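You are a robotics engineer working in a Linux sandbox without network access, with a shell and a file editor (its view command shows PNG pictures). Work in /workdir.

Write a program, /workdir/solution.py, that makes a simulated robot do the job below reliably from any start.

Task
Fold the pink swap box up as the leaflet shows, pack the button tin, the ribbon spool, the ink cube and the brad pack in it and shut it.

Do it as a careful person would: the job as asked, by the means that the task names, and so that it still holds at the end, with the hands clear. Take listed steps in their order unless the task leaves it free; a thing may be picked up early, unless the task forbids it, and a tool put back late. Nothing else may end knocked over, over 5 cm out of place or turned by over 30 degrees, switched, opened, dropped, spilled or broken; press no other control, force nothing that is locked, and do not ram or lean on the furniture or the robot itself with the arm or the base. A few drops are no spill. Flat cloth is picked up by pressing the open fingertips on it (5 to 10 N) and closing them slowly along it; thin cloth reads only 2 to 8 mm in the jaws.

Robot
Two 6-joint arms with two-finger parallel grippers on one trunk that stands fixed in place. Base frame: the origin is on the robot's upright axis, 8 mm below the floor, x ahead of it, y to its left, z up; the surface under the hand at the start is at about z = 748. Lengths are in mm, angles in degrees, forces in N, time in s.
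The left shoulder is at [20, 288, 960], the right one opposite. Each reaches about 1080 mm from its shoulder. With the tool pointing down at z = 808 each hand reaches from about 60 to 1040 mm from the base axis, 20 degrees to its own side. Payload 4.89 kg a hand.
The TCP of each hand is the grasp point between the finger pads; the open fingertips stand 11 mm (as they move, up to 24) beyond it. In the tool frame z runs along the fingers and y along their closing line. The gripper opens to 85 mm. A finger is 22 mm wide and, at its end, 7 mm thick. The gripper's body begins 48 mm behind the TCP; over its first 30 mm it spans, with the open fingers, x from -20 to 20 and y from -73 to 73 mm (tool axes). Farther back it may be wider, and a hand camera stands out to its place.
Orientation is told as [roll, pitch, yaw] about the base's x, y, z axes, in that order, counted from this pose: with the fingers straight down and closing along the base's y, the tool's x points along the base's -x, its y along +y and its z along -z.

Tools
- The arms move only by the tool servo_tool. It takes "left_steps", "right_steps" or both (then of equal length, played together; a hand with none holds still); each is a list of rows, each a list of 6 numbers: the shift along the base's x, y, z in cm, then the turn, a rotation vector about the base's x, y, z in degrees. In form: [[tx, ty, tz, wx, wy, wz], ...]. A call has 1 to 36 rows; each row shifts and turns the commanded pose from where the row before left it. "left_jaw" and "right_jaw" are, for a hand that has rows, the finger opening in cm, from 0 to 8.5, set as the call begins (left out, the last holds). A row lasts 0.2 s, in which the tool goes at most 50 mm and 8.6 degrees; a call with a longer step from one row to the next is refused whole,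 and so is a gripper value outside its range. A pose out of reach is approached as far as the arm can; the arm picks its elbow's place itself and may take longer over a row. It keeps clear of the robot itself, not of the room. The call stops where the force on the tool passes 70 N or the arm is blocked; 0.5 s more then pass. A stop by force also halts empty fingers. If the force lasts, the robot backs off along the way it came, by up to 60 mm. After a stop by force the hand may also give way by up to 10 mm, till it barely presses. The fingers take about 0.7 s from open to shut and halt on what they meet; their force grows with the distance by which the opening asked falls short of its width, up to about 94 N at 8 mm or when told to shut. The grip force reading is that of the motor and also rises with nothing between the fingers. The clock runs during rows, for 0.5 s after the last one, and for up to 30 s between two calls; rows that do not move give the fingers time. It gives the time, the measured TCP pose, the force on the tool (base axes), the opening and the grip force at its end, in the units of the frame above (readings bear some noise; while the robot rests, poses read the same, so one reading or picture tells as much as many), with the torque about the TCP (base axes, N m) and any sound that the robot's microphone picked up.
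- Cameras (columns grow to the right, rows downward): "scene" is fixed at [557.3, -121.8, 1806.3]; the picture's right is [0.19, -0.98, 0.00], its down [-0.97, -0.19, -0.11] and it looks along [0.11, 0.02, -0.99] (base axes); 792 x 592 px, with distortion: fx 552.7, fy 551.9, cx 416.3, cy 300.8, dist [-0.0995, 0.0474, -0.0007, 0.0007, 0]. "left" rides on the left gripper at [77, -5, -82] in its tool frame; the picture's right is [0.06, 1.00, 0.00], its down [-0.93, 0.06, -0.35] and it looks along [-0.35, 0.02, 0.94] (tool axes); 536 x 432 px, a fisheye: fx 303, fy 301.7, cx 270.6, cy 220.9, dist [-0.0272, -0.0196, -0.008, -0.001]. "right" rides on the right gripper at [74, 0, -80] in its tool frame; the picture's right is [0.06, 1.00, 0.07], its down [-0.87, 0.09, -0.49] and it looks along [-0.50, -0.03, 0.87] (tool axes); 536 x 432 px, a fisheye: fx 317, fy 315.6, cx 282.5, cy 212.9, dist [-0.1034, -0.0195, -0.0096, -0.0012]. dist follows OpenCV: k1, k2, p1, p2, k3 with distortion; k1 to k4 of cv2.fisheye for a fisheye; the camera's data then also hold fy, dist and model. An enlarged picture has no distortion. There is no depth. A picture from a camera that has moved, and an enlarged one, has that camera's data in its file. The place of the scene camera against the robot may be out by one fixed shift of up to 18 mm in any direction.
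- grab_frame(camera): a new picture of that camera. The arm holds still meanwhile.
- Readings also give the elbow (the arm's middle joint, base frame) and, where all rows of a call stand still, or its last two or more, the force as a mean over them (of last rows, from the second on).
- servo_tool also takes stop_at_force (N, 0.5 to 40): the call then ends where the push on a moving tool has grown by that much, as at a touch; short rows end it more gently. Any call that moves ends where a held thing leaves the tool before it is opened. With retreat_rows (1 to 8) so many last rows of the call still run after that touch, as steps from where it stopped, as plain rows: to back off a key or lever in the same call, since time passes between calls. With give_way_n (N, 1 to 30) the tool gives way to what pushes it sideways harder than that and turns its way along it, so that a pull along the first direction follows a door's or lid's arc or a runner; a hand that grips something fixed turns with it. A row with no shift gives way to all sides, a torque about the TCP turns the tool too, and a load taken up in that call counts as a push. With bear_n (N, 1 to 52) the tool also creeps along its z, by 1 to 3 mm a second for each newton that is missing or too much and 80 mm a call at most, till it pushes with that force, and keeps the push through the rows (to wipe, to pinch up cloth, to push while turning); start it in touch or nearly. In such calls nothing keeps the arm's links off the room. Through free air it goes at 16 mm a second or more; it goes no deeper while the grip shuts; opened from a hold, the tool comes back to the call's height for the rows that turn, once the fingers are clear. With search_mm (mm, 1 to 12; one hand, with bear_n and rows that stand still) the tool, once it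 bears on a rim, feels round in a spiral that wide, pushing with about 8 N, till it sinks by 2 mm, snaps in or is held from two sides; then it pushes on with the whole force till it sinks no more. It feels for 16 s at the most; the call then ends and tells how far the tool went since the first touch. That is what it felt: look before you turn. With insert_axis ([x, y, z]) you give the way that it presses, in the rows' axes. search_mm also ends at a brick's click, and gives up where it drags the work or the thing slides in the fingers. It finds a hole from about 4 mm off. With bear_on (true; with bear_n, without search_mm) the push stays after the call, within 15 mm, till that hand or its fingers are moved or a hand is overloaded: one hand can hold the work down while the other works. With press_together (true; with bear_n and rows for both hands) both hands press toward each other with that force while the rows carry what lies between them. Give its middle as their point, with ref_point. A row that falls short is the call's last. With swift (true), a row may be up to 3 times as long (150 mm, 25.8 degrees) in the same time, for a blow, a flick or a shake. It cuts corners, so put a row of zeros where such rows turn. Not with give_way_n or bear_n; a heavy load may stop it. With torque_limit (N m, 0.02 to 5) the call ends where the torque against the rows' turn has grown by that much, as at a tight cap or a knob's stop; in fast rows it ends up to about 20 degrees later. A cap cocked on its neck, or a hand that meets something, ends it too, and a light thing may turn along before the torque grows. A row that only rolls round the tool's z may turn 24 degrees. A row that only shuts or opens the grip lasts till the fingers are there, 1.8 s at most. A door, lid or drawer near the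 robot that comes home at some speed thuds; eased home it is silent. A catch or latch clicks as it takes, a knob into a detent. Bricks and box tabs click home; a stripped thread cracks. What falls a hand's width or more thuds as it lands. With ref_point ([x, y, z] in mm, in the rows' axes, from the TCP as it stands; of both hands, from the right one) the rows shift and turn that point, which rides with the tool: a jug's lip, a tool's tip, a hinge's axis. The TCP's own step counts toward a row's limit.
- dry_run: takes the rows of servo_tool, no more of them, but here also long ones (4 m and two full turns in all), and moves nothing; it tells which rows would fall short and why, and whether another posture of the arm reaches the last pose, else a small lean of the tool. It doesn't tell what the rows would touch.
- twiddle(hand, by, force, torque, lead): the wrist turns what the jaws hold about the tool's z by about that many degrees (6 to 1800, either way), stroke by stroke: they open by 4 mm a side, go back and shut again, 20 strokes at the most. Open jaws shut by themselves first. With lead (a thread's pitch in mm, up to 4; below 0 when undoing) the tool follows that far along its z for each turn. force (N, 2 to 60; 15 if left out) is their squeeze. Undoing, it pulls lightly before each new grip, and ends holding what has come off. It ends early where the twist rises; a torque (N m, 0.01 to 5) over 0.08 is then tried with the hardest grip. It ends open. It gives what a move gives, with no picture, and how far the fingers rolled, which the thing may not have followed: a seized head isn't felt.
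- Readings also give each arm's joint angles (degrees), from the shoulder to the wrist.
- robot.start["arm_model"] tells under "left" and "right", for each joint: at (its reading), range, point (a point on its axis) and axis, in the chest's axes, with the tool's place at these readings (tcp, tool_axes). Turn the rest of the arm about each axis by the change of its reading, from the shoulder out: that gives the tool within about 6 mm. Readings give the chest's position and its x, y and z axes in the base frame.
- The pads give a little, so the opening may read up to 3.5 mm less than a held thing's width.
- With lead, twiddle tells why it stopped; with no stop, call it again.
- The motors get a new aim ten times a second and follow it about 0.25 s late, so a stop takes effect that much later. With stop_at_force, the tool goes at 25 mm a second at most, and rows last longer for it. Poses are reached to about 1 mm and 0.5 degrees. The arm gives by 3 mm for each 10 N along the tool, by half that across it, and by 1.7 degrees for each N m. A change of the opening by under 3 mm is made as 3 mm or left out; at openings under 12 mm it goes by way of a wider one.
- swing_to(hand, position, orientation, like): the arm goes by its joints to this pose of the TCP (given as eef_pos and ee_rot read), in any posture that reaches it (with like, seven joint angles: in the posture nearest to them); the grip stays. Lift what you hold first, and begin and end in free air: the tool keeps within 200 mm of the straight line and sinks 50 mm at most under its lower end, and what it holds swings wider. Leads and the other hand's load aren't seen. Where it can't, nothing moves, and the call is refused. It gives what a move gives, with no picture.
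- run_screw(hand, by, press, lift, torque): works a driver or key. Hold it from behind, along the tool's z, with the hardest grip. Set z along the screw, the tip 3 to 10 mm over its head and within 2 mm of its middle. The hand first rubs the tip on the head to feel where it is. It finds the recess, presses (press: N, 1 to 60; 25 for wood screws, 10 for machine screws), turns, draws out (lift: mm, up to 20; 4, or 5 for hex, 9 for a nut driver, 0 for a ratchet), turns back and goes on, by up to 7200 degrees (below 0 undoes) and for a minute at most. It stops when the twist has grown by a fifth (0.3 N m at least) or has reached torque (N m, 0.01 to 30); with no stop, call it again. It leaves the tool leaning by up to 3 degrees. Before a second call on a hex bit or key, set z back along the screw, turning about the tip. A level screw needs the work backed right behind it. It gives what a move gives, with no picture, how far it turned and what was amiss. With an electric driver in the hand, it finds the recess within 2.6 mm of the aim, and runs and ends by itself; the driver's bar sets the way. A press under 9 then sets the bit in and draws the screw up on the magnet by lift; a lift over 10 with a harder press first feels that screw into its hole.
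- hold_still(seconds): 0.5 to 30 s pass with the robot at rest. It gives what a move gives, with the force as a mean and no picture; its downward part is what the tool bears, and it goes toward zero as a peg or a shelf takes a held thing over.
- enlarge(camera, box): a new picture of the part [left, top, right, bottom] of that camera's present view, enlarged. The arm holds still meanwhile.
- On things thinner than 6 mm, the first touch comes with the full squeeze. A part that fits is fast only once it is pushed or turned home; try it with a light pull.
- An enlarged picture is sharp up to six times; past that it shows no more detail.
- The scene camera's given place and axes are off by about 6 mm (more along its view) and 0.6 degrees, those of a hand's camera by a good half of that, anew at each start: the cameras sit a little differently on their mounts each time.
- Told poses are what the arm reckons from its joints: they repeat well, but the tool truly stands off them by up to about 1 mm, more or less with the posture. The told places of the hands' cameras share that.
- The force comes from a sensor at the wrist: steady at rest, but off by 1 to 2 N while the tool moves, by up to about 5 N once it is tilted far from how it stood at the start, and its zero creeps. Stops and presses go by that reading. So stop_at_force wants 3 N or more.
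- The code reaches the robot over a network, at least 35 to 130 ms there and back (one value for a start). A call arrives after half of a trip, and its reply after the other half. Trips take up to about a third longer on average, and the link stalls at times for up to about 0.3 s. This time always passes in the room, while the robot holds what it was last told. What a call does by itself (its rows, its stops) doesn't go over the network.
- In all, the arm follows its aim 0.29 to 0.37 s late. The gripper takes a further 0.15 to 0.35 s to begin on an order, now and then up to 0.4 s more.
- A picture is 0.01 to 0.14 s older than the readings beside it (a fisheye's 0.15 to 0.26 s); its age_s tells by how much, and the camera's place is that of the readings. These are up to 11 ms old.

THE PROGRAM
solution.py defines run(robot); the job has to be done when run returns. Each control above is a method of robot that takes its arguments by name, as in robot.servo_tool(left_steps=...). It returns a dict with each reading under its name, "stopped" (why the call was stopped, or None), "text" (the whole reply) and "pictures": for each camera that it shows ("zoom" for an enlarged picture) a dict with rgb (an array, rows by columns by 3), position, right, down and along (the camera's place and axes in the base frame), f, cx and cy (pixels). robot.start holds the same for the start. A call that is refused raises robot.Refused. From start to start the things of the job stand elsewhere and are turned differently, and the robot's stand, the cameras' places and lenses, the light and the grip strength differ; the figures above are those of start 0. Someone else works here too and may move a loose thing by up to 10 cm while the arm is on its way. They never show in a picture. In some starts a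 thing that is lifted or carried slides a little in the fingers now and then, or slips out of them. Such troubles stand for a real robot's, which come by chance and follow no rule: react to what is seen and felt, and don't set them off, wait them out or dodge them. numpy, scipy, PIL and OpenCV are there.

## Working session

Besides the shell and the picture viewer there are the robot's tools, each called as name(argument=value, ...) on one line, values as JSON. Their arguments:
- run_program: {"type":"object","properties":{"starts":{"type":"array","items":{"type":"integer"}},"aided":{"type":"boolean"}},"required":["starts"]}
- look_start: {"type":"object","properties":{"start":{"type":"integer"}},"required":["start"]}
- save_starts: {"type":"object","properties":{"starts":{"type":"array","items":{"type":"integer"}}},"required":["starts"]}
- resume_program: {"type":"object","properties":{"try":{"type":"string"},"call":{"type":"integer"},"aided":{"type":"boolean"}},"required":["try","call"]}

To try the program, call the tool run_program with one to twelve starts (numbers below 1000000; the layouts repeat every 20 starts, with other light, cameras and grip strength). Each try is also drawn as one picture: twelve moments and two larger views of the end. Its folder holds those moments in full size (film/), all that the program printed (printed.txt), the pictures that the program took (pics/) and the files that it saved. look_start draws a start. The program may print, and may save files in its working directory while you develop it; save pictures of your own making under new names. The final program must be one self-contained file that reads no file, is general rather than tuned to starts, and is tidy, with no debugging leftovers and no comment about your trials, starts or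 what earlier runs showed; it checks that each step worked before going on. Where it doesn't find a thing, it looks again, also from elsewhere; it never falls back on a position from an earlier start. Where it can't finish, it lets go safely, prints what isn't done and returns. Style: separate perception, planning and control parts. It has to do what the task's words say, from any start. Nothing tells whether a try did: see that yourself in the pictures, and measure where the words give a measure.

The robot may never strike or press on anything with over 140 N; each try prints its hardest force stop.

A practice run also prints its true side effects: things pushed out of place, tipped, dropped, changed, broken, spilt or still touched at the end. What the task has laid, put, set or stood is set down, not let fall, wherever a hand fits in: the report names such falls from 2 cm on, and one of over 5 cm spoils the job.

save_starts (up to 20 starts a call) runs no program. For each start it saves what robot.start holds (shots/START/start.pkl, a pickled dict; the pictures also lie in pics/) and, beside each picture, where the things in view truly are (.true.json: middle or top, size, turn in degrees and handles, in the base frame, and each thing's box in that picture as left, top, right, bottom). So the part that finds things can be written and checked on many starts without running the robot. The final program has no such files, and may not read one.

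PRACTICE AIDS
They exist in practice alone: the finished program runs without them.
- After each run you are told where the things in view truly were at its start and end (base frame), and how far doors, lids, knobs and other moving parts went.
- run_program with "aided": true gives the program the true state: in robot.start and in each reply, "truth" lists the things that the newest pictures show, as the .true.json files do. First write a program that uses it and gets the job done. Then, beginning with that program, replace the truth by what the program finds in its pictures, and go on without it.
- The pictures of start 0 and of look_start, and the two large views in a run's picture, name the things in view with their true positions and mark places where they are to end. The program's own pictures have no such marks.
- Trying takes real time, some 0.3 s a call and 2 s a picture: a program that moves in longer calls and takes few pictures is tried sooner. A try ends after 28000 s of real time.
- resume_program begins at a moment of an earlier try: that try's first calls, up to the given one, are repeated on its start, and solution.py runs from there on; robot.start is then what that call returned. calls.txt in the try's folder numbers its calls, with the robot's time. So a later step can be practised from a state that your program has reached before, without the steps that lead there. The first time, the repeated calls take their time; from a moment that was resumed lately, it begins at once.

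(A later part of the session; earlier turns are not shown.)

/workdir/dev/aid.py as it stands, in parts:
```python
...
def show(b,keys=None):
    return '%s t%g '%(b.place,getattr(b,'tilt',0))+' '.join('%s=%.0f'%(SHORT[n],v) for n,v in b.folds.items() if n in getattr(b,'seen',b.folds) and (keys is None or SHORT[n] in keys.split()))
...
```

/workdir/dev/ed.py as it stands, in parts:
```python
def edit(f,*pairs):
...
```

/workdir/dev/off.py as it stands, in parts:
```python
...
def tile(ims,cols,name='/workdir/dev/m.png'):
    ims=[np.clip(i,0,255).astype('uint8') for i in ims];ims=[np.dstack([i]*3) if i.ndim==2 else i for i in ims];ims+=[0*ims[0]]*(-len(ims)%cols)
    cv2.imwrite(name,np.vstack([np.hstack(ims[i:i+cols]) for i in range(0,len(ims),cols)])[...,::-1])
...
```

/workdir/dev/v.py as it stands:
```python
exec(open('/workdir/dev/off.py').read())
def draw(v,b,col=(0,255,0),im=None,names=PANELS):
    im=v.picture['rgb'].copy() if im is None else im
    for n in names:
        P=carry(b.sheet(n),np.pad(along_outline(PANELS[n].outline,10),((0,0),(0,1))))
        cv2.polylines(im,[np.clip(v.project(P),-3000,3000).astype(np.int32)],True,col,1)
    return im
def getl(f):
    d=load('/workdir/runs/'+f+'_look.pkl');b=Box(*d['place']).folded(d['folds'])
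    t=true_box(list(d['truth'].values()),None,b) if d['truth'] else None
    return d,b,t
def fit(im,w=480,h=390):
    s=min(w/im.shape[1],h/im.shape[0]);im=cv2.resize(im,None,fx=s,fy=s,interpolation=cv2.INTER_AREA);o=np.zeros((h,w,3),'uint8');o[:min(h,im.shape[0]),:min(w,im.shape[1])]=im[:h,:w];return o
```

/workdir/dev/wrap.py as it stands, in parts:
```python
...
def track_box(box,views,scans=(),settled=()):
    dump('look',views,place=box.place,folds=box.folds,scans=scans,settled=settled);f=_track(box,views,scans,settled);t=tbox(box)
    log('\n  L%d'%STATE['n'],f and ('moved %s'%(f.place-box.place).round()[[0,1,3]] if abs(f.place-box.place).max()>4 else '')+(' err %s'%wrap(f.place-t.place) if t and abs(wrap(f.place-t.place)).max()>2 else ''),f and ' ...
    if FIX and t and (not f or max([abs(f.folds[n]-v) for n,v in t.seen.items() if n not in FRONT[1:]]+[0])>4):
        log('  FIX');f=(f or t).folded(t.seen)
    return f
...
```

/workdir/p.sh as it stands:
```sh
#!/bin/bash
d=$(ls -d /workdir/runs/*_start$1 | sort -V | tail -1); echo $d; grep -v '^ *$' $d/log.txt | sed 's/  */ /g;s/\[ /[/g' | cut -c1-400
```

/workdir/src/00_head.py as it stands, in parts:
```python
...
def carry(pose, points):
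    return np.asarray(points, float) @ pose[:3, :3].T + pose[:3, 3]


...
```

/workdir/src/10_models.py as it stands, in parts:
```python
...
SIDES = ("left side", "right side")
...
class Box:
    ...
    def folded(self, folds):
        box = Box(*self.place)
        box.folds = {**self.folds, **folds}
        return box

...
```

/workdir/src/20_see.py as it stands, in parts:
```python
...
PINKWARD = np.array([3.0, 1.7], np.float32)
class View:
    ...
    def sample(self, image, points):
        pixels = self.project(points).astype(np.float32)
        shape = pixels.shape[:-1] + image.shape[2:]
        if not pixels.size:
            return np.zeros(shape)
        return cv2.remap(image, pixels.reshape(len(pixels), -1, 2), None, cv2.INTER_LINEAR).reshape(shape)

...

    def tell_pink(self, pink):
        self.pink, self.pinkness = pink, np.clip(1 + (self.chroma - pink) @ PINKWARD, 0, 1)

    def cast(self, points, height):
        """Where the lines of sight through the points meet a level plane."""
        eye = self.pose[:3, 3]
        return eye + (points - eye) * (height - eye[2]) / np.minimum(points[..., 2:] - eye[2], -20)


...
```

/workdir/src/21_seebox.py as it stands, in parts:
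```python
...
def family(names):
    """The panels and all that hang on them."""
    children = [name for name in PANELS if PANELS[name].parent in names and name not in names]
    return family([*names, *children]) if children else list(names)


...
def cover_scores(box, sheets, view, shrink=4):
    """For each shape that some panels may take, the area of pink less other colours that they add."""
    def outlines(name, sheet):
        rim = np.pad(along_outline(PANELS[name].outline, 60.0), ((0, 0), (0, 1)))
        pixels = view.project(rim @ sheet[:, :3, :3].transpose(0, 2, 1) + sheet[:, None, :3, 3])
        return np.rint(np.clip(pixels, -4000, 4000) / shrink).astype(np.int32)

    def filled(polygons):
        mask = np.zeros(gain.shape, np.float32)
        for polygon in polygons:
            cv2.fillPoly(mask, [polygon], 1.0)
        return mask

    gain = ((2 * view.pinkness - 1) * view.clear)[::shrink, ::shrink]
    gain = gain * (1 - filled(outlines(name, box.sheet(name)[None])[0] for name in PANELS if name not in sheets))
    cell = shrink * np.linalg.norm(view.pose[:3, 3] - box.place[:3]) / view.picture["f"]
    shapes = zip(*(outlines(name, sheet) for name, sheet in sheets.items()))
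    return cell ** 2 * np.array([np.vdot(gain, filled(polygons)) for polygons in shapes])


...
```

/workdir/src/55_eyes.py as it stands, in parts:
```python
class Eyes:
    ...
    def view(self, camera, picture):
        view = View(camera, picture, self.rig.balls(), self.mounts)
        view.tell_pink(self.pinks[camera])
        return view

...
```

resume_program(try="057_start9", call=203, aided=true)

```text
start 9: the program ran to its end; ended at 404 s after 27 calls; force stops 0; side effects: swap is still touched; swap lid is still touched; swap flap is still touched; picture: runs/058_start9/film.png
truly, at the start (base frame, mm): pink swap box middle [544.0, 93.0, 747.0], turned -70.0 degrees; button tin middle [441.0, -205.0, 761.0], turned 14.0 degrees; pink swap box inside top [545.0, 94.0, 748.0], turned -70.0 degrees; ribbon spool middle [474.0, -332.0, 761.0], turned 78.0 degrees; ink cube middle [434.0, -261.0, 761.0], turned -11.0 degrees; brad pack middle [524.0, -224.0, 760.0], turned -120.0 degrees; supplies board middle [471.0, -258.0, 748.0], turned -120.0 degrees; pink swap box back wall middle [644.0, 129.0, 747.0], turned to -0.0 degrees (shut 90.0, open 0.0); pink swap box left side middle [505.0, 203.0, 747.0], turned to 0.0 degrees (shut 90.0, open 0.0); pink swap box front wall middle [443.0, 57.0, 747.0], turned to -0.0 degrees (shut 90.0, open 0.0); pink swap box right side middle [583.0, -17.0, 747.0], turned to 0.0 degrees (shut 90.0, open 0.0); pink swap box left back ear middle [605.0, 238.0, 747.0], turned to 0.0 degrees (shut 90.0, open 0.0); pink swap box wall top middle [417.0, 47.0, 747.0], turned to -0.0 degrees (shut 90.0, open 0.0); pink swap box left front ear middle [403.0, 166.0, 747.0], turned to -0.0 degrees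 (shut 90.0, open 0.0); pink swap box right back ear middle [683.0, 19.0, 747.0], turned to 0.0 degrees (shut 90.0, open 0.0); pink swap box inner wall middle [390.0, 38.0, 747.0], turned to -0.0 degrees (shut 90.0, open 0.0)
truly, at the end (base frame, mm): pink swap box middle [477.0, 83.0, 748.0], turned -70.0 degrees; button tin middle [441.0, -205.0, 761.0], turned 14.0 degrees; pink swap box inside top [479.0, 83.0, 750.0], turned -70.0 degrees; ribbon spool middle [474.0, -332.0, 761.0], turned 78.0 degrees; ink cube middle [434.0, -261.0, 761.0], turned -11.0 degrees; brad pack middle [524.0, -224.0, 760.0], turned -120.0 degrees; pink swap box lid flap middle [550.0, 109.0, 973.0], turned to -2.0 degrees (shut 90.0, open 0.0); pink swap box inner wall middle [407.0, 57.0, 772.0], turned to 87.0 degrees (shut 90.0, open 0.0); pink swap box front wall middle [400.0, 55.0, 772.0], turned to 89.4 degrees (shut 90.0, open 0.0); pink swap box wall top middle [403.0, 56.0, 797.0], turned to 92.1 degrees (shut 90.0, open 0.0); pink swap box lid middle [552.0, 110.0, 876.0], turned to 3.3 degrees (shut 90.0, open 0.0); pink swap box back wall middle [554.0, 111.0, 775.0], turned to 87.8 degrees (shut 90.0, open 0.0); pink swap box right side middle [508.0, -3.0, 773.0], turned to 90.3 degrees (shut 90.0, open 0.0); pink swap box left side middle [446.0, 168.0, 773.0], turned to 91.4 degrees (shut 90.0, open 0.0); pink swap box right front ear middle [424.0, -2.0, 772.0], turned to 89.6 degrees (shut 90.0, open 0.0); pink swap box right back ear middle [572.0, 50.0, 774.0], turned to 89.5 degrees (shut 90.0, open 0.0)
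truly, parts that move: pink swap box back wall turns from 90 (shut) to 0 (open) degrees: -0 at the start, -0.1 to 87.9 on the way, 87.8 at the end; pink swap box left side turns from 90 (shut) to 0 (open) degrees: 0 at the start, 0 to 159.4 on the way, 91.4 at the end; pink swap box front wall turns from 90 (shut) to 0 (open) degrees: -0 at the start, -0 to 90.5 on the way, 89.4 at the end; pink swap box right side turns from 90 (shut) to 0 (open) degrees: 0 at the start, 0 to 159.3 on the way, 90.3 at the end; pink swap box left back ear turns from 90 (shut) to 0 (open) degrees: 0 at the start, -73.7 to 152.8 on the way, 88.8 at the end; pink swap box wall top turns from 90 (shut) to 0 (open) degrees: -0 at the start, -0 to 98.6 on the way, 92.1 at the end; pink swap box left front ear turns from 90 (shut) to 0 (open) degrees: -0 at the start, -73.7 to 150.5 on the way, 89.6 at the end; pink swap box right back ear turns from 90 (shut) to 0 (open) degrees: 0 at the start, -73.5 to 153.6 on the way, 89.5 at the end
```

```bash
cd /workdir && ./p.sh 9
```

```text
/workdir/runs/058_start9
 gl 2.1 0.86 press r 27N l: [4 1 1] 
 [473.9 80.9 745. -70.1] t0 fw=89 wt=92 iw=87 l=73 f=-0 ls=91 rs=90 lfe=90 rfe=90 rbe=90
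 9 [473.9 80.9 745. -70.1] t0 l=73 ls=91 rs=90 rbe=90 [3.7 0.9 1.1] [2.4 -4.7 26.4] g2.8
 14 [474.4 81.1 745. -70.4] t0 l=69 ls=91 rs=90 rbe=90 [-2.8 0.9 -1.8] [3.7 -3.8 26.3] g2.8
 19 [474.9 81.4 745. -70.3] t0 l=64 ls=91 rs=90 rbe=90 [2.8 1.9 -1.6] [2.1 -1. 24.6] g2.8
 24 [475.9 81.9 745. -70.1] t0 l=59 ls=91 rs=90 rbe=90 [3.1 1.2 -2.1] [2.1 0.3 24.8] g2.8
 29 [476.4 82.1 745. -70.4] t0 l=54 ls=91 rs=90 rbe=90 [-3. 0.8 -3.8] [2.7 -1.1 29. ] g2.8
 34 [476.9 82.1 745. -70.3] t0 l=49 ls=91 rs=90 rbe=90 [-4.4 0.1 -2.4] [1.2 4.3 21.9] g2.8
 39 [476.9 82.6 745. -70.2] t0 l=44 ls=91 rs=90 rbe=90 [-3.2 0.1 -5.3] [3.1 1.9 26.3] g2.8
 44 [477.6 82.8 745. -70.3] t0 bw=53 l=38 ls=91 rs=90 [2. 0.8 -4.3] [2. 3.2 25.8] g2.8
 49 [478. 83. 745. -70.4] t0 bw=58 l=32 ls=91 rs=90 [1.9 0.3 -5.5] [2.2 3.2 27.5] g2.8
 54 [478. 83.2 745. -70.2] t0 bw=63 l=27 ls=91 rs=90 [-2.7 -0.5 -8.6] [2. 7.7 23.8] g2.8
 59 [478. 83.2 745. -70.2] t0 bw=67 l=23 ls=91 rs=90 [-4.8 0.7 -9.9] [1.8 6.2 23.7] g2.8
 64 [478. 83. 745. -70.1] t0 bw=72 l=18 ls=91 rs=90 [-2.6 -0.1 -12.3] [2.9 4.2 28.2] g2.8
 69 [478. 82.8 745. -70.2] t0 bw=75 l=15 ls=91 rs=90 [-4.1 0.8 -13.5] [4.3 3. 29. ] g2.8
 74 [478. 83. 745. -70.1] t1 bw=78 l=12 ls=91 rs=90 [0.3 1.5 -13.6] [3.4 2.4 29.7] g2.8
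 79 [478. 82.8 745. -70.2] t1 bw=81 l=9 ls=91 rs=90 [-3.9 2.2 -12.1] [3.1 4.8 27.1] g2.8
 84 [477.8 82.8 745. -70.2] t1 bw=84 l=7 ls=91 rs=90 [-5.2 2. -10.9] [2.6 5.9 26.2] g3.1
 89 [477. 83. 745. -70.1] t1 bw=88 l=3 ls=91 rs=90 [-5.7 3.1 -11.7] [3. 4.1 26.3] g3.1
```

```bash
cd /workdir && cat dev/x_shut.py; for r in 054 056; do echo == $r; grep -v '^ *$' runs/${r}_start9/log.txt | sed 's/  */ /g;s/\[ /[/g' | cut -c1-520 | sed '/# shut 1/,$d' | tail -32; done
```

```text
def slow_swing(job):
    R=job.rig;_f=R.follow
    def follow(h,route,*names):
        if 'swing' in names:
            _f(h,route,'near','right');P=route['swing'].poses
            for part in (P[:2],P[2:3],P[3:]): _f(h,{'s':route['swing']._replace(poses=part)},'s')
        else: _f(h,route,*names)
    R.follow=follow
== 054
# shape_lid t=380 c0 gl 1.3 0.90 press r 29N l: [0 1 2] 
 L1 0.93 fw=90 wt=90 iw=90 bw=31 l=59 f=2 ls=90 rs=90 lfe=90 rfe=90 lbe=85 rbe=85 lw=-2 rw=3
 room [15. -15.] spin -135 [15. -15.] l: [0 1 0] dwell 4N 6N lw=156 l=57 bw=33 r: [-2 -1 -1] 
 L2 err [0.1 2.9 0.1 0.4] 0.84 bw=29(-5) l=61(+5) f=6(+6) lw=71(-20)
 spin 0 [0. 0.] l: [1 0 1] dwell 3N 6N lw=168 l=56 bw=33 r: [-2 -1 -1] 
 L3 err [0.5 2.2 0.1 0.5] 0.86 bw=30(-4) l=60(+4) f=7(+7) lw=105(+6)
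 spin 150 [0. 0.] l: [-1 -1 0] dwell 4N 5N rw=160 l=57 lw=100 bw=33 r: [1 1 -2] 
 L4 0.84 bw=32 l=58 f=-1 lw=105(+6) rw=95
 spin -210 [0. 0.] l: [1 1 0] 
 L5 0.94 bw=31 f=3 lw=105(+6)
 press r 27N dwell 13N 26N f=113 l=30 lw=100 l: [0 0 2] 
 L6 0.88 bw=14 l=29 f=59 lw=96 rw=92
# shut t=526 c62 
 L7 0.89 
 gl 0.9 0.81 press r 9N l:near [0 0 -1] t0 l=27 f=59 l:s [0 1 -1] t1 l=45 f=64 l:s [1 1 -2] t0 bw=33 l=49 l:s [1 1 0] t0 bw=62 l=76 f=64 l:s [1 2 -3] t1 bw=84 l=68 f=64 r:near+bend [1 -7 -2] t0 bw=83 l=68 f=108 r:away [1 -1 -2] t0 bw=83 l=82 f=88 l:down [2 4 7] t0 bw=85 l=90 f=88 
 STOP@82 stopped in row 5 (left hand): the held thing left the tool; the commanded pose is now the measured one []
 r:press [0 2 18] t0 bw=86 l=93 f=86 l:leave [0 0 -2] t0 l=93 f=86 r:leave [1 -1 -2] t0 bw=86 l=92 f=87 dwell 2N 2N wt=87 f=88 bw=85 l=91 lw=120 lbe=172
 L8 0.83 bw=85 l=89 lbe=85(-87) rbe=85(-87) lw=96(-22) rw=92(-26)
== 056
# raise_back t=332 c0 room [-75. -15.] gl 1.0 0.77 l: [0 0 2] 
 L1 0.92 fw=90 wt=90 iw=90 ls=90 rs=90 lfe=90 rfe=90 lbe=85 rbe=85
 gl 2.0 0.93 press r 28N feel 1.0mm 3.2N feel 2.0mm 8.5N dwell 1N 29N l=26 l: [-1 -1 0] 
 L2 0.92 bw=2 l=27 f=-3
# shape_lid t=378 c30 gl 1.1 0.95 press r 28N l: [0 2 0] 
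 L3 0.92 bw=12 l=78 f=2 rw=2
 room [15. -15.] spin -135 [15. -15.] l: [-1 1 0] dwell 4N 6N lw=154 l=77 bw=12 r: [-2 -1 -1] 
 L4 0.83 bw=8(-4) l=81(+4) f=10(+9) lw=72(-18) rw=4(+4)
 spin 0 [0. 0.] l: [1 1 0] dwell 3N 6N lw=152 l=76 bw=13 rw=0 r: [-2 -1 -1] 
 L5 err [-1. 2.6 0.1 0.5] 0.83 bw=8(-5) l=83(+6) f=9(+9) lw=66(-25) rw=4(+4)
 spin 150 [0. 0.] l: [0 1 0] dwell 3N 5N rw=148 l=78 lw=91 bw=12 r: [1 1 0] 
 L6 0.69 bw=8(-4) l=81 f=2 lw=66(-25) rw=87
 spin -210 [0. 0.] l: [1 1 0] 
 L7 0.90 bw=11 l=77 f=-1 lw=66(-24)
 press r 28N dwell 10N 28N f=116 l=15 lw=90 l: [0 0 3] 
 L8 0.91 l=33 f=56 lw=84(-6)
# shut t=524 c92 
 L9 0.91 lw=84(-6)
 gl 1.0 0.81 press r 6N dwell 2N 3N l=47 bw=17 l:near+right [0 0 -2] t0 bw=17 l=47 l:s [1 0 -4] t6 bw=17 l=47 l:s [2 0 -4] t8 bw=19 l=49 l:s [0 1 -3] t0 bw=28 l=69 r:near+bend [1 -2 -1] t0 bw=28 l=68 f=66 r:away [2 -1 -2] t0 bw=13 l=92 f=66 l:down [6 43 35] t0 bw=14 l=91 f=66 BLOCKED the lid does not go in
 L10 moved [115. 11. -0.] 0.82 bw=6 l=49(+4) f=56(-10) lw=84(-7)
```

```bash
cd /workdir && cat > dev/t1.py <<'E'
exec(open('/workdir/dev/v.py').read())
ims=[]
for f in ('057_start9/022','057_start38/007'):
    d,b,t=getl(f);r=track_box(b,d['views'],d['scans'],d['settled'])
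    print(f,show(t),'\n',show(r))
    for v in d['views']: ims.append(fit(draw(v,r,(0,255,0)),520,420))
    if len(ims)%3: ims.append(fit(d['views'][1].picture['rgb'],520,420))
tile(ims,3)
E
python3 dev/t1.py; ./p.sh 38 | head -20; cat dev/ev.py
```

```text
057_start9/022 [487.9  64.9 745.  154.8] t0 wt=92 bw=16 l=73 f=0 ls=91 rs=90 lbe=88 rbe=89 lw=91 rw=0 
 [486.   67.3 745.4 155.4] t0 fw=90 wt=90 iw=90 bw=12 l=77 f=9 ls=90 rs=90 lfe=90 rfe=90 lbe=90 rbe=89 lw=64 rw=4
057_start38/007 [781.1 247.7 732.  151.2] t0 fw=-0 bw=0 l=-0 f=0 rs=93 rfe=-40 lbe=0 rbe=-40 lw=0 rw=-0 
 [781.8 249.1 733.  151.2] t0 fw=0 wt=0 iw=0 bw=0 l=0 f=0 ls=0 rs=-13 lfe=0 rfe=9 lbe=0 rbe=-14 lw=0 rw=0
/workdir/runs/057_start38
# get_ready t=0 c0 I1 bra [0.3 -1.2 -0.1] I2 ink [0.3 -1.6 -0.7] I3 rib [-1.2 -0.4] I4 but [-1.2 -1.7]
 L5 0.92 
 press l 16N
 L6 0.93 
 room [-105. -180.] room [-105. -180.]
# raise_side 0 t=22 c18 room [-105. -180.] gl 1.5 0.93 press r 25N feel 0.0mm 3.4N feel -2.0mm 5.6N dwell 11N 24N rs=159 rbe=-73 rfe=-73 l: [0 0 -1] 
 L7 0.76 rs=-13(-106) rfe=9(+49) rbe=-14(+26)
# raise_side 0 1 t=62 c38 room [-105. -180.] gl 1.4 0.66 press r 24N feel 0.0mm 2.4N feel 4.0mm 1.9N dwell 17N 22N rs=161 rbe=-78 rfe=-78 l: [0 0 -1] 
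 L8 0.75 rs=24(-72) rfe=3(+48) rbe=-11(+34)
# raise_side 0 2 t=100 c59 room [-105. -180.] gl 1.3 0.69 press r 24N dwell 13N 24N rs=160 rbe=-76 rfe=-76 l: [0 0 0] 
 L9 0.77 rs=-5(-101) rfe=5(+50) rbe=39(+83)
# raise_side 0 3 t=127 c73 room [-105. -180.] gl 1.3 0.70 press r 24N feel 0.0mm 3.2N feel 0.0mm -3.2N dwell 15N 23N rs=160 rfe=-77 rbe=-77 l: [0 0 0] 
 L10 0.77 rs=-5(-101) rfe=5(+49) rbe=43(+87)
# raise_side 0 4 t=166 c95 room [-105. -180.] gl 1.5 0.73 press r 24N feel -1.5mm 3.6N feel 4.0mm 2.1N dwell 14N 23N rs=160 rbe=-78 rfe=-78 l: [0 0 0] 
 L11 0.77 rs=-5(-101) rfe=6(+50) rbe=43(+87)
real 290.244904756546
exec(open('/workdir/dev/v.py').read())
from multiprocessing import Pool
SETS=eval(sys.argv[1])
def one(f):
    global SHADE,SHADEMAX,PRIOR
    d,b,t=getl(f[5:-9]);out=[]
    if not t or not d['scans'] or t.tilt>2: return None
    if any(e in d['scans'][0] for e in EARS): e,=d['scans'][0];b.folds[PANELS[e].parent]=84
    for SHADE,SHADEMAX,PRIOR in SETS:
        g=track_box(b,d['views'],d['scans'],d.get('settled',()))
        out.append(g and {SHORT[n]:(round(g.folds[n]-t.seen[n]),round(t.seen[n])) for r in d['scans'] for n in r if n in t.seen})
    return f[5:-9].replace('start',''),out
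R=[r for r in Pool(2).map(one,sorted(sum([glob.glob('runs/%s/*_look.pkl'%p) for p in sys.argv[2:]],[]))) if r]
for i,s in enumerate(SETS):
    E=[abs(e[0]) for f,o in R if o[i] for e in o[i].values()]
    print(s,len(E),'mean %.2f'%np.mean(E),' '.join('%s:%s'%(f,o[i] and ','.join('%s%d%+d'%(k,v[1],v[0]) for k,v in o[i].items() if abs(v[0])>7)) for f,o in R if o[i] is None or max([abs(v[0]) for v in o[i].values()]+[0])>7))
```

View /workdir/dev/m.png

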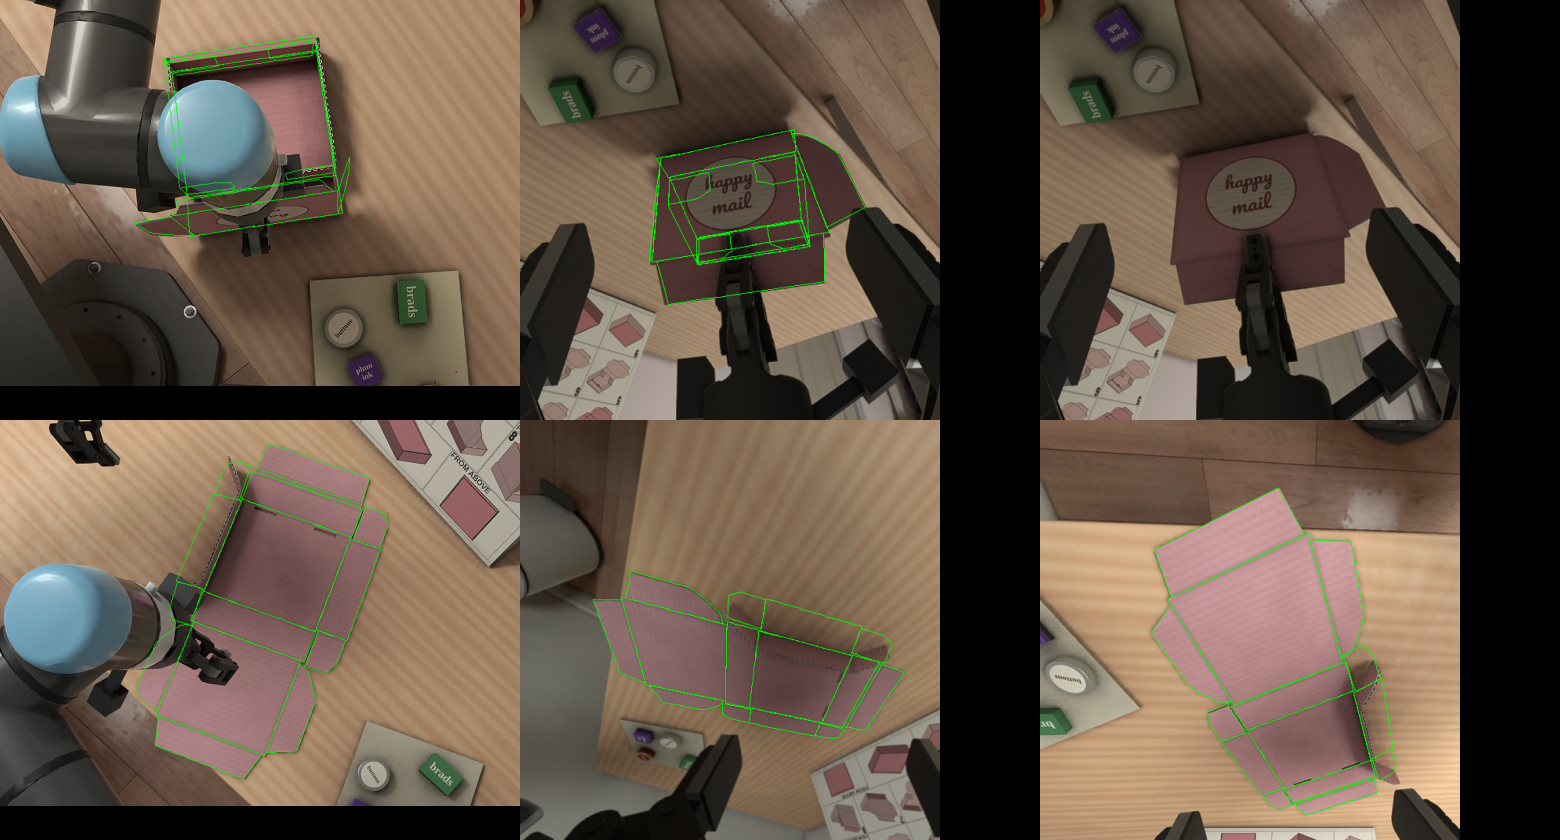

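```bash
cd /workdir && cat > dev/t1.py <<'E'
exec(open('/workdir/dev/v.py').read())
ims=[]
d,b,t=getl('057_start38/007')
d9,b9,t9=getl('057_start9/022')
V=d['views']+d9['views'][:1]
ims=[fit(v.picture['rgb'],400,330) for v in V]+[fit(np.dstack([v.pinkness*255]*3).astype('uint8'),400,330) for v in V]
tile(ims,4)
for v in d['views']:
    print(v.camera,'pink',v.pink.round(2).tolist())
    for x in (0,60,80,100,110,120,135,160,200):
        p=carry(t.pose,[[x,-20,0]]);print('  ',x,v.sample(v.rgb,p)[0].round(),[round(float(k),2) for k in v.sample(v.chroma,p)[0]],'%.2f'%v.sample(v.pinkness,p)[0])
E
python3 dev/t1.py
```

```text
scene pink [0.28999999165534973, -0.009999999776482582]
   0 [113.  80.  79.] [0.32, -0.02] 1.00
   60 [89. 62. 62.] [0.33, -0.01] 1.00
   80 [61. 41. 40.] [0.35, -0.03] 1.00
   100 [96. 78. 73.] [0.19, -0.06] 0.61
   110 [119.  93.  75.] [0.23, -0.21] 0.50
   120 [120.  92.  72.] [0.25, -0.23] 0.52
   135 [138. 109.  85.] [0.23, -0.24] 0.42
   160 [152. 120.  93.] [0.22, -0.24] 0.41
   200 [165. 135. 107.] [0.19, -0.22] 0.34
left pink [0.23999999463558197, 0.0]
   0 [93. 67. 66.] [0.31, -0.01] 1.00
   60 [90. 62. 57.] [0.35, -0.07] 1.00
   80 [81. 54. 49.] [0.37, -0.08] 1.00
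   100 [89. 69. 54.] [0.24, -0.21] 0.61
   110 [97. 75. 58.] [0.24, -0.23] 0.58
   120 [99. 76. 57.] [0.25, -0.26] 0.58
   135 [115.  91.  71.] [0.22, -0.23] 0.54
   160 [123.  98.  74.] [0.22, -0.26] 0.47
   200 [135. 110.  85.] [0.19, -0.25] 0.41
right pink [0.2800000011920929, -0.0]
   0 [132.  95.  93.] [0.31, -0.02] 1.00
   60 [107.  77.  76.] [0.31, -0.01] 1.00
   80 [77. 54. 51.] [0.33, -0.05] 1.00
   100 [122.  99.  81.] [0.2, -0.19] 0.43
   110 [141. 109.  88.] [0.24, -0.21] 0.55
   120 [140. 108.  84.] [0.25, -0.23] 0.52
   135 [167. 131. 103.] [0.23, -0.23] 0.46
   160 [177. 140. 108.] [0.23, -0.25] 0.42
   200 [190. 154. 120.] [0.21, -0.24] 0.37
```

View /workdir/dev/m.png

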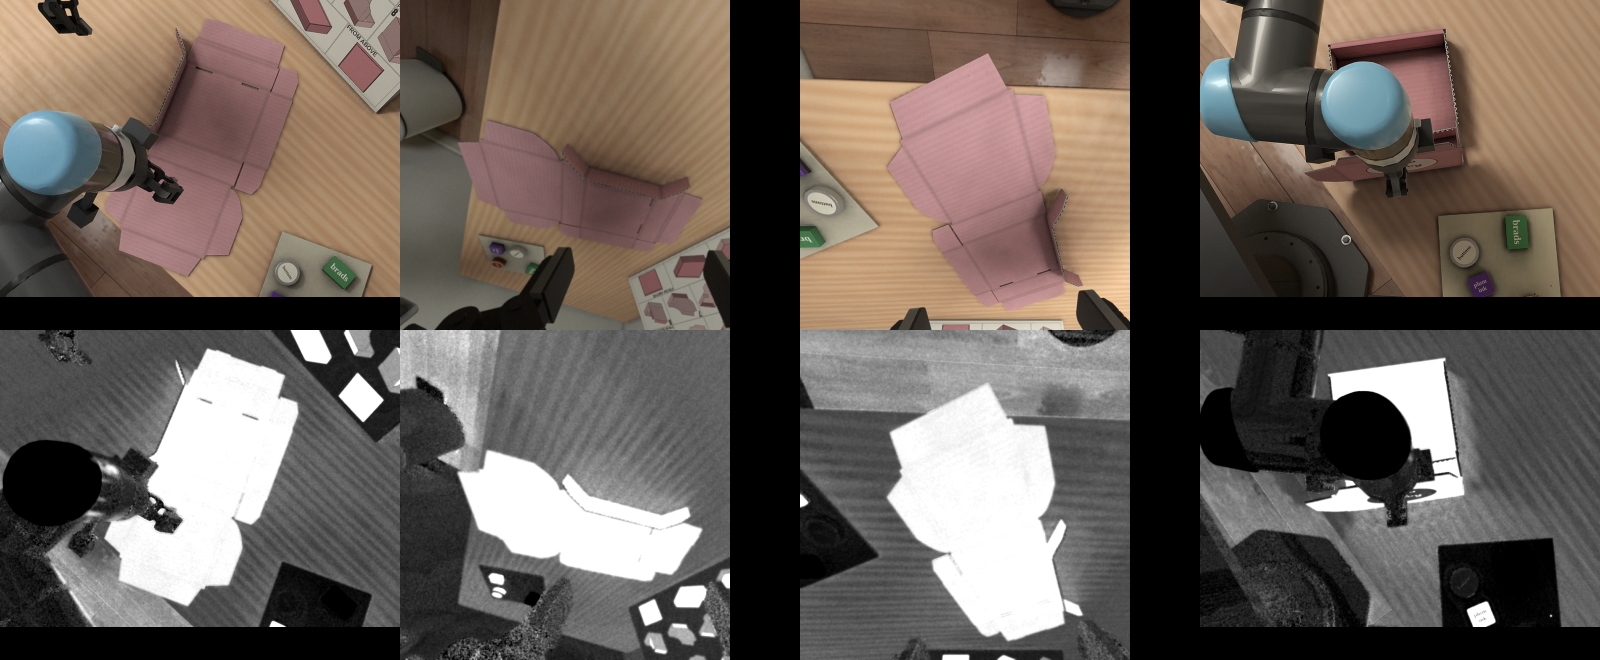

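```bash
cd /workdir && cat dev/ed.py && python3 - <<'E'
exec(open('dev/ed.py').read())
edit('21',("gain = ((2 * view.pinkness - 1) * view.clear)[::shrink, ::shrink]","gain = (np.clip((view.pinkness - SHADE) / SHADEMAX, -1, 1) * view.clear)[::shrink, ::shrink]"))
s=open('dev/ev.py').read()
s=s.replace("        g=track_box(b,","        if d['scans'] and list(d['scans'][0])[0] in SIDES and len(d['scans'])>1: b=b.folded({e:PRIOR for e in family(list(d['scans'][0]))[1:]})\n        g=track_box(b,")
open('dev/ev.py','w').write(s)
E
export OMP_NUM_THREADS=1 OPENBLAS_NUM_THREADS=1; time python3 dev/ev.py "[(0.5,0.5,0),(0.5,0.5,-40),(0.72,0.2,0),(0.72,0.2,-40),(0.65,0.25,-40)]" '05*' '04*' | cut -c1-1500
```

```text
def edit(f,*pairs):
    import glob
    f,=glob.glob('/workdir/src/'+f+'*') if '/' not in f else [f]
    s=open(f).read()
    for p in pairs:
        if len(p)==2:
            assert s.count(p[0])==1,(s.count(p[0]),p[0]);s=s.replace(*p)
        else:
            assert s.count(p[0])==1,(s.count(p[0]),p[0]);i=s.index(p[0]);j=s.index(p[1],i) if p[1] else len(s);s=s[:i]+p[2]+s[j:]
    open(f,'w').write(s)
(0.5, 0.5, 0) 383 mean 5.54 040_13/017:wt88-10 040_13/035:l12+9 040_9/019:wt70+12,iw109-13 040_9/020:wt91-9 045_37/016:wt42-11 045_37/017:wt53+12,iw66-17 045_37/019:wt20+14,iw76-12 045_37/021:wt20+13,iw76-11 045_9/020:wt28+23,iw72-24 045_9/021:wt26+15,iw72-15 045_9/022:wt25+25,iw72-25 050_9/001:iw87+9 051_34/017:wt90+12 052_25/018:wt46-14 052_25/041:bw88+11,l95-14 052_37/016:wt39-9 052_37/017:wt87+14 052_37/022:rw98-19 052_37/023:rw101-21 052_37/024:None 052_9/027:None 054_9/002:lw91-20 056_9/004:lw90-18 056_9/005:lw91-25 057_38/007:rs93-106,rfe-40+49,rbe-40+26 057_38/008:rs96-99,rfe-44+49,rbe-44+82 057_38/009:rs96-101,rfe-44+50,rbe-44+83 057_38/010:rs96-100,rfe-44+50,rbe-44+31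 057_38/011:rs96-99,rfe-44+50,rbe-44+81 057_9/022:lw91-27 057_9/023:lw93-29
(0.5, 0.5, -40) 383 mean 2.80 040_13/017:wt88-10 040_13/035:l12+9 040_9/019:wt70+12,iw109-13 040_9/020:wt91-9 045_37/016:wt42-11 045_37/017:wt53+12,iw66-17 045_37/019:wt20+14,iw76-12 045_37/021:wt20+13,iw76-11 045_9/020:wt28+23,iw72-24 045_9/021:wt26+15,iw72-15 045_9/022:wt25+25,iw72-25 050_9/001:iw87+9 051_34/017:wt90+12 052_25/018:wt46-14 052_25/041:bw88+11,l95-14 052_37/016:wt39-9 052_37/017:wt87+14 052_37/022:rw98-19 052_37/023:rw101-21 052_37/024:None 052_9/027:None 054_9/002:lw91-20 056_9/004:lw90-18 056_9/005:lw91-25 057_9/022:lw91-27 057_9/023:lw93-29
(0.72, 0.2, 0) 383 mean 3.33 040_13/017:wt88-10 040_13/035:l12+11 040_9/019:wt70+12,iw109-13 040_9/020:wt91-9 045_37/016:wt42-11 045_37/017:wt53+13,iw66-14 045_37/018:wt24+9,iw76-8 045_37/019:wt20+20,iw76-18 045_37/021:wt20+20,iw76-18 045_9/019:wt52-11,iw64+10 045_9/021:wt26+23,iw72-24 045_9/022:wt25+25,iw72-25 050_9/001:iw87+9 051_34/017:wt90+12 052_25/018:wt46-14 052_25/022:l39-8,lw2+92 052_25/041:bw88+11,l95-14 052_37/016:wt39-9 052_37/017:wt87+14 052_37/023:rw101-21 052_37/024:None 052_9/027:None 054_9/002:lw91+26 054_9/006:f59+56 056_9/004:lw90-18 056_9/005:lw91-25 056_9/008:lw90-14 057_9/022:lw91-25 057_9/023:lw93-29
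(0.72, 0.2, -40) 383 mean 3.33 040_13/017:wt88-10 040_13/035:l12+11 040_9/019:wt70+12,iw109-13 040_9/020:wt91-9 045_37/016:wt42-11 045_37/017:wt53+13,iw66-14 045_37/018:wt24+9,iw76-8 045_37/019:wt20+20,iw76-18 045_37/021:wt20+20,iw76-18 045_9/019:wt52-11,iw64+10 045_9/021:wt26+23,iw72-24 045_9/022:wt25+25,iw72-25 050_9/001:iw87+9 051_34/017:wt90+12 052_25/018:wt46-14 052_25/022:l39-8,lw2+92 052_25/041:bw88+11,l95-14 052_37/016:wt39-9 052_37/017:wt87+14 052_37/023:rw101-21 052_37/024:None 052_9/027:None 054_9/002:lw91+26 054_9/006:f59+56 056_9/004:lw90-18 056_9/005:lw91-25 056_9/008:lw90-14 057_9/022:lw91-25 057_9/023:lw93-29
(0.65, 0.25, -40) 383 mean 3.33 040_13/017:wt88-10 040_13/035:l12+11 040_9/019:wt70+12,iw109-13 040_9/020:wt91-9 045_37/016:wt42-11 045_37/017:wt53+13,iw66-14 045_37/018:wt24+9,iw76-8 045_37/019:wt20+20,iw76-18 045_37/021:wt20+20,iw76-18 045_9/019:wt52-11,iw64+10 045_9/020:wt28+23,iw72-24 045_9/021:wt26+27,iw72-27 045_9/022:wt25+25,iw72-25 050_9/001:iw87+9 051_34/017:wt90+12 052_25/018:wt46-14 052_25/022:l39-8,lw2+92 052_25/041:bw88+11,l95-14 052_37/016:wt39-9 052_37/017:wt87+14 052_37/022:rw98-19 052_37/023:rw101-21 052_37/024:None 052_9/027:None 054_9/002:lw91+26 056_9/004:lw90-18 056_9/005:lw91-25 056_9/008:lw90-14 057_9/022:lw91-25 057_9/023:lw93-29
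real	3m43.928s
user	7m4.570s
sys	0m3.905s
```

```bash
cd /workdir && python3 - <<'E'
exec(open('dev/ed.py').read())
edit('21',("gain = (np.clip((view.pinkness - SHADE) / SHADEMAX, -1, 1) * view.clear)[::shrink, ::shrink]","gain = ((2 * view.pinkness - 1) * view.clear)[::shrink, ::shrink]"))
edit('20',("    def tell_pink(self, pink):","    def cast(",'''    def tell_pink(self, pink):
        """Scale the colours from 0, for grey or for the table if that is redder, to 1 for the card."""
        pinkness = np.clip(1 + (self.chroma - pink) @ PINKWARD, 0, 1)
        table = min(np.median(np.append(pinkness[(pinkness < 0.7) & (self.clear > 0)], 0)), 0.4)
        self.pink, self.pinkness = pink, np.maximum((pinkness - table) / (1 - table), 0).astype(np.float32)

'''))
E
cat > dev/t1.py <<'E'
exec(open('/workdir/dev/v.py').read())
ims=[];P=[]
for f in ('052_start25/022','054_start9/006'):
    d,b,t=getl(f);r=track_box(b,d['views'],d['scans'],d['settled'])
    print(f,show(t),'\n',show(r),'\n',show(b),d['scans'])
    for v in d['views']: ims.append(fit(draw(v,t,(0,255,0),names=family(['lid'])),400,310))
    for v in d['views']: ims.append(fit(np.dstack([v.pinkness*255*(0.5+0.5*v.clear)]*3).astype('uint8'),400,310))
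tile(ims,3)
E
python3 dev/t1.py
```

```text
052_start25/022 [502.6 -52.1 749.    9.5] t2 wt=91 bw=49 l=39 f=2 ls=90 rs=90 lbe=87 rbe=87 lw=2 rw=0 
 [502.6 -53.2 748.8 369.7] t0 fw=90 wt=90 iw=90 bw=50 l=36 f=-9 ls=90 rs=90 lfe=90 rfe=90 lbe=85 rbe=85 lw=-1 rw=-8 
 [496.8 -47.4 748.7 369.5] t0 fw=90 wt=90 iw=90 bw=50 l=40 f=0 ls=90 rs=90 lfe=90 rfe=90 lbe=85 rbe=85 lw=91 rw=-2 ({'back wall': range(48, 94, 3), 'lid': range(0, 44, 3)}, {'left wing': range(0, 126, 2)})
054_start9/006 [487.  68. 745.  95.] t0 bw=16 l=27 f=59 ls=89 rs=89 lbe=85 rbe=84 lw=100 rw=94 
 [488.1  67.7 745.1  94.8] t0 fw=90 wt=90 iw=90 bw=14 l=29 f=59 ls=90 rs=90 lfe=90 rfe=90 lbe=85 rbe=85 lw=96 rw=92 
 [489.5  68.  745.1  94.8] t0 fw=90 wt=90 iw=90 bw=25 l=12 f=68 ls=90 rs=90 lfe=90 rfe=90 lbe=85 rbe=85 lw=105 rw=95 ({'back wall': range(0, 94, 3), 'lid': range(-2, 100, 3)}, {'left wing': range(0, 126, 2)}, {'right wing': range(0, 126, 2)}, {'flap': range(0, 126, 2)})
```

View /workdir/dev/m.png

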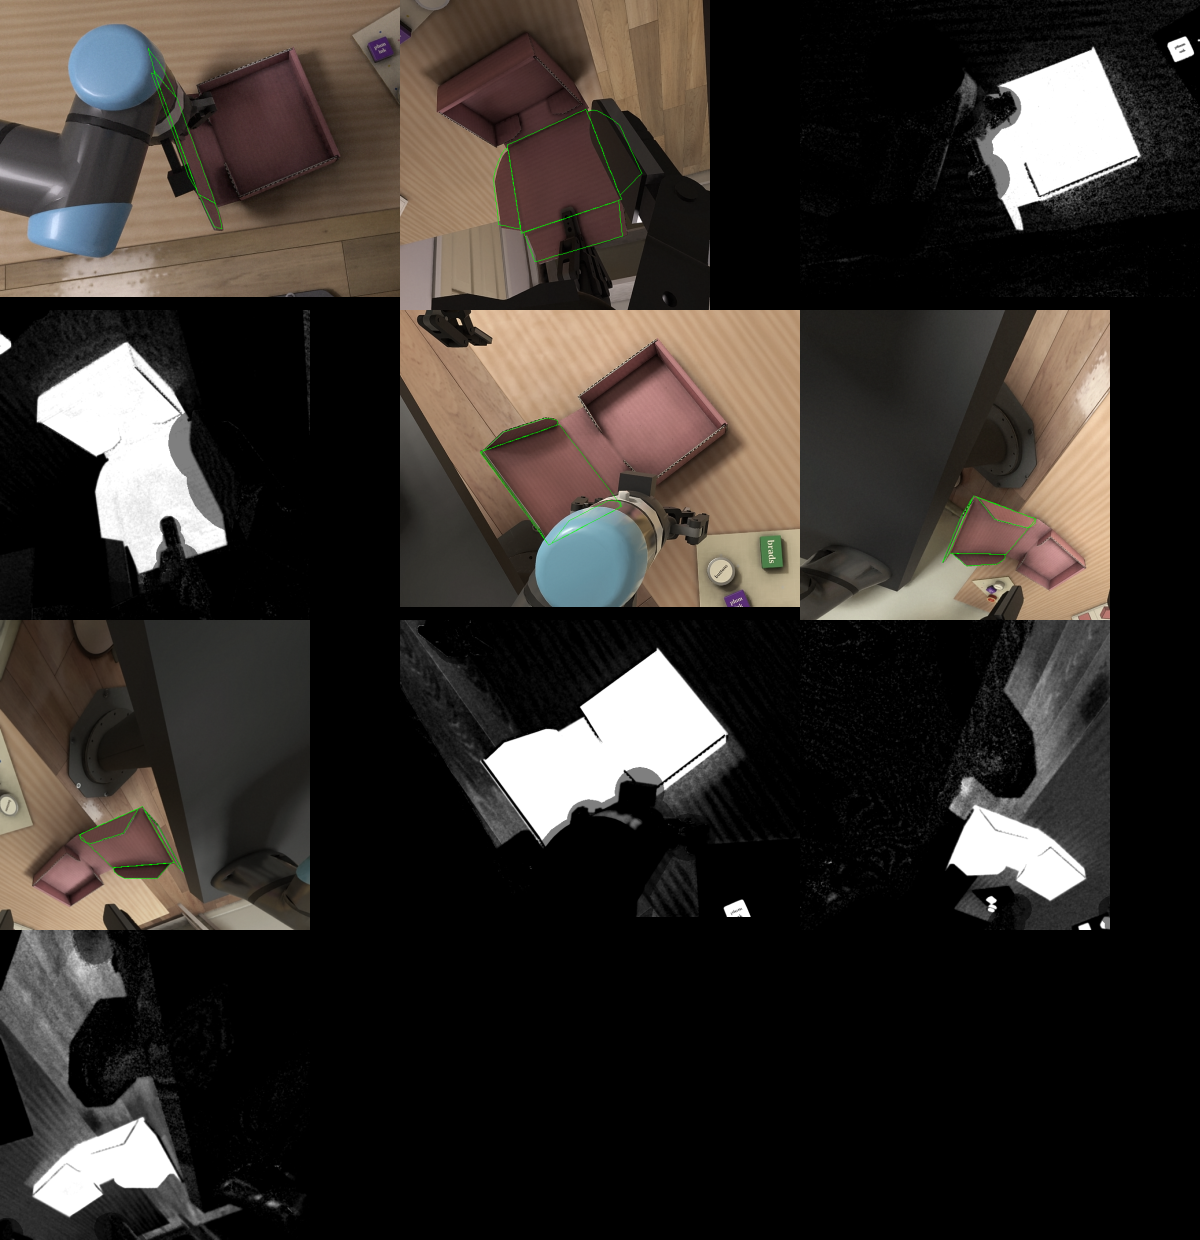

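```bash
cd /workdir && export OMP_NUM_THREADS=1 OPENBLAS_NUM_THREADS=1; python3 dev/ev.py "[(0,0,0)]" '05*' '04*' | cut -c1-1500; cat dev/mock2.py; grep -n "pinkness" src/22*; sed -n '/^def shut_routes/,/^def tuck_route/p' runs/052_start25/solution.py
```

```text
(0, 0, 0) 383 mean 2.87 040_13/017:wt88-10 040_13/035:l12+9 040_9/019:wt70+12,iw109-13 040_9/020:wt91-9 045_37/016:wt42-11 045_37/017:wt53+12,iw66-17 045_37/019:wt20+14,iw76-12 045_37/021:wt20+13,iw76-11 045_9/020:wt28+23,iw72-24 045_9/021:wt26+23,iw72-23 045_9/022:wt25+25,iw72-24 050_9/001:iw87+8 051_34/017:wt90+12 052_25/018:wt46-14 052_25/041:bw88+10,l95-14 052_37/016:wt39-9 052_37/017:wt87+14 052_37/022:rw98-18 052_37/023:rw101-21 052_37/024:None 052_9/018:wt88+8 052_9/027:None 054_9/002:lw91+27 056_9/004:lw90-16 056_9/005:lw91-25 057_9/022:lw91-25 057_9/023:lw93-27
exec(open('/workdir/dev/off.py').read())
class Mock:
    class Refused(Exception): pass
    def __init__(s,n):
        s.start=tr.start(n);s.r=dict(s.start,text='',stopped=None);s.rig=Rig(s);s.calls=0;s.log={};s.pics=0
    def bad(s,k,v,lim):
        if v<lim and os.environ.get('V'):
            import traceback;print('  ',k,round(v),[f.name for f in traceback.extract_stack()][2:-3],[(s.rig.aims[h][:3,3]-s.job.box.place[:3]).round() for h in HANDS],s.job.box.place.round())
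        if v<lim: s.log[k]=min(s.log.get(k,99),round(v))
    def servo_tool(s,swift=False,**a):
        k=3 if swift else 1;P={h:[s.rig.aims[h]] for h in HANDS};s.calls+=1
        for h in HANDS:
            rows=a.get(h+'_steps')
            if not rows: continue
            assert len(rows)<=36;n=len(rows);P[h]=[]
            for r in rows:
                assert np.linalg.norm(r[:3])<=5*k and np.linalg.norm(r[3:])<=8.6*k,r
                for _ in range(k):
                    p=turn(r[3:],1/k)@s.rig.aims[h];p[:3,3]=s.rig.aims[h][:3,3]+np.array(r[:3])*10/k;s.rig.aims[h]=p;P[h].append(p)
            s.bad('ease',float(s.rig.arms[h].ease(P[h])),-2)
            s.r[h+'_eef_pos']=p[:3,3];s.r[h+'_ee_rot']=Rotation.from_matrix((p@DOWN)[:3,:3]).as_euler('xyz',degrees=True)
            if h+'_jaw' in a: assert 0<=a[h+'_jaw']<=8.5;s.r[h+'_opening']=a[h+'_jaw']*10
        (c,r),(d,q)=B=[s.rig.arms[h].balls(P[h],s.r[h+'_opening']) for h in HANDS]
        s.bad('arms'+'T'*swift,(np.linalg.norm(c[:,:,None]-d[:,None],axis=-1)-r[:,None]-q).min(),5)
        for h,(c,r) in zip(HANDS,B):
            if s.job.planner.obstacles: s.bad('obst',(s.job.planner.obstacles.query(c)[0]-r).min(),3)
            if swift and len(P[h])>1: s.bad('cardT',(cKDTree(s.job.box.points()).query(c)[0]-r).min(),8)
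        s.r['t']+=n*.2+.7;return dict(s.r)
    def hold_still(s,seconds): s.r['t']+=seconds;return dict(s.r)
def go(n):
    m=Mock(n);job=m.job=Job(m);b=job.bench;T=tr.truth(n);b.find_blank();first=b.eyes.first['scene'];out=[]
    def grab(*a): m.pics+=1;return first
    b.eyes.grab=grab;G=globals();G['track_box']=lambda box,*a:box;b.glance=lambda h:np.eye(4)
    def survey(*a):
        b.park();b.leaflet=find_leaflet(first,b.box)
        for k in SUPPLIES: b.items[k]=Item(k,np.array([*T[k]['centre'][:2],b.table+6]),T[k]['yaw'])
        return first
    def cal():
        h=job.planner.nearest(b.box.place);b.look()
        for y in (-85,85): b.go({h:job.planner.overhead(h,b.box.place,y),OTHER[h]:job.planner.home(OTHER[h],b.box.place,330)})
    b.survey=survey;b.calibrate=cal
    def spot(k,v,c,half): b.items[k]=b.items[k]._replace(place=np.array([*c[:2],b.table+6]));return b.items[k]
    b.spot=spot;R=job.rig;R.heard='click';R.feel=lambda *a:np.zeros(3);R.holding=lambda h:True;R.gap=lambda h:max(2.9,m.r[h+'_opening'])
    R.press=lambda h,p,d:R.move({h:[p]})
    for nm in ('take_places','make_room','spin'):
        def w(f,nm):
            def g(*a):
                y=job.box.place.copy();r=f(*a);d=job.box.place-y
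                if nm!='make_room' or d.any(): out.append('%s%.0f'%(r.worker[0],r.score) if nm=='take_places' else 'D%s'%(d[:3]@job.box.pose[:3,:2]).round().astype(int) if nm=='make_room' else 'S%.0f'%d[3])
                return r
            return g
        setattr(job,nm,w(getattr(job,nm),nm))
    f=job.planner.fetch
    def fetch(*a): r=f(*a);out.append('F%s%.0f'%((r.worker or '-')[0],r.score));return r
    job.planner.fetch=fetch;t=time.time()
    for i,(name,step) in enumerate(job.steps()):
        try: step(0)
        except Blocked as e: out.append('BLOCKED(%s %s)'%(name,e));break
        if m.log: out.append('!%d%s'%(i,m.log));m.log={}
    print(n,' '.join(out).replace("'",''),'| t=%.0f calls=%d pics=%d cpu=%.0f'%(m.r['t'],m.calls,m.pics,time.time()-t),flush=True)
for n in sys.argv[1:]: go(int(n))
93:    pinkness = view.sample(view.pinkness, grid) * view.shows(grid)
95:    parts = ndimage.label(ndimage.binary_opening(ndimage.binary_closing(pinkness > level)))[0]
100:        on_paper = np.median(pinkness[ring]) < 0.38 and np.median(light[ring]) > 1.25 * np.median(light[patch])
def shut_routes(box):
    """Swing the lid over with one open finger, so that the other comes to stand behind the back wall."""
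    back, hinge = box.hinge("back wall"), box.folded(UPRIGHT).hinge("lid")
    out, height = box.reach("lid")
    rest, radius, span = atan2(height, out), np.hypot(out, height), OPEN + THICKNESS

    def hooking(angle, clear=0.0):
        point = radius * cos(angle) + clear, 0, radius * sin(angle)
        return touch(back, point, tilt(15) @ ACROSS, (0, OPEN / 2 + 12, 24), OPEN)

    def pushing(fold, reach=None):
        lean = np.interp(fold, (0, TUCK[0], 90), (15, 38, 9))
        reach = reach or (span * cos(lean) - 3) / sin(fold)
        point = carry(inverse(back) @ hinge @ turn(Y, -fold), (reach, 0, -CARD / 2))
        return touch(back, point, tilt(lean) @ ACROSS, (0, OPEN / 2 + THICKNESS, 0), OPEN)

    rise = [hooking(angle) for angle in np.arange(rest, 86, 9)]
    over = [pushing(fold, 128 - 0.7 * fold) for fold in steps(max(5, rest - 85), TUCK[0] - 8, 8)]
    down = [pushing(fold) for fold in steps(TUCK[-1], 90, 3)]
    yield {"near": Leg([above(hooking(rest, 18), 110), hooking(rest, 18)], OPEN),
           "swing": Leg(rise + over + [pushing(TUCK[0])], OPEN, 22.0),
           "enter": Leg([pushing(fold) for fold in TUCK], OPEN),
           "down": Leg(down, OPEN),
           "leave": Leg([shift(*(out * back[:3, 0] + up * Z)) @ down[-1] for out, up in ((8, 25), (90, 130))],
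                        OPEN, 30.0)}


def tuck_route(box, hold):
```

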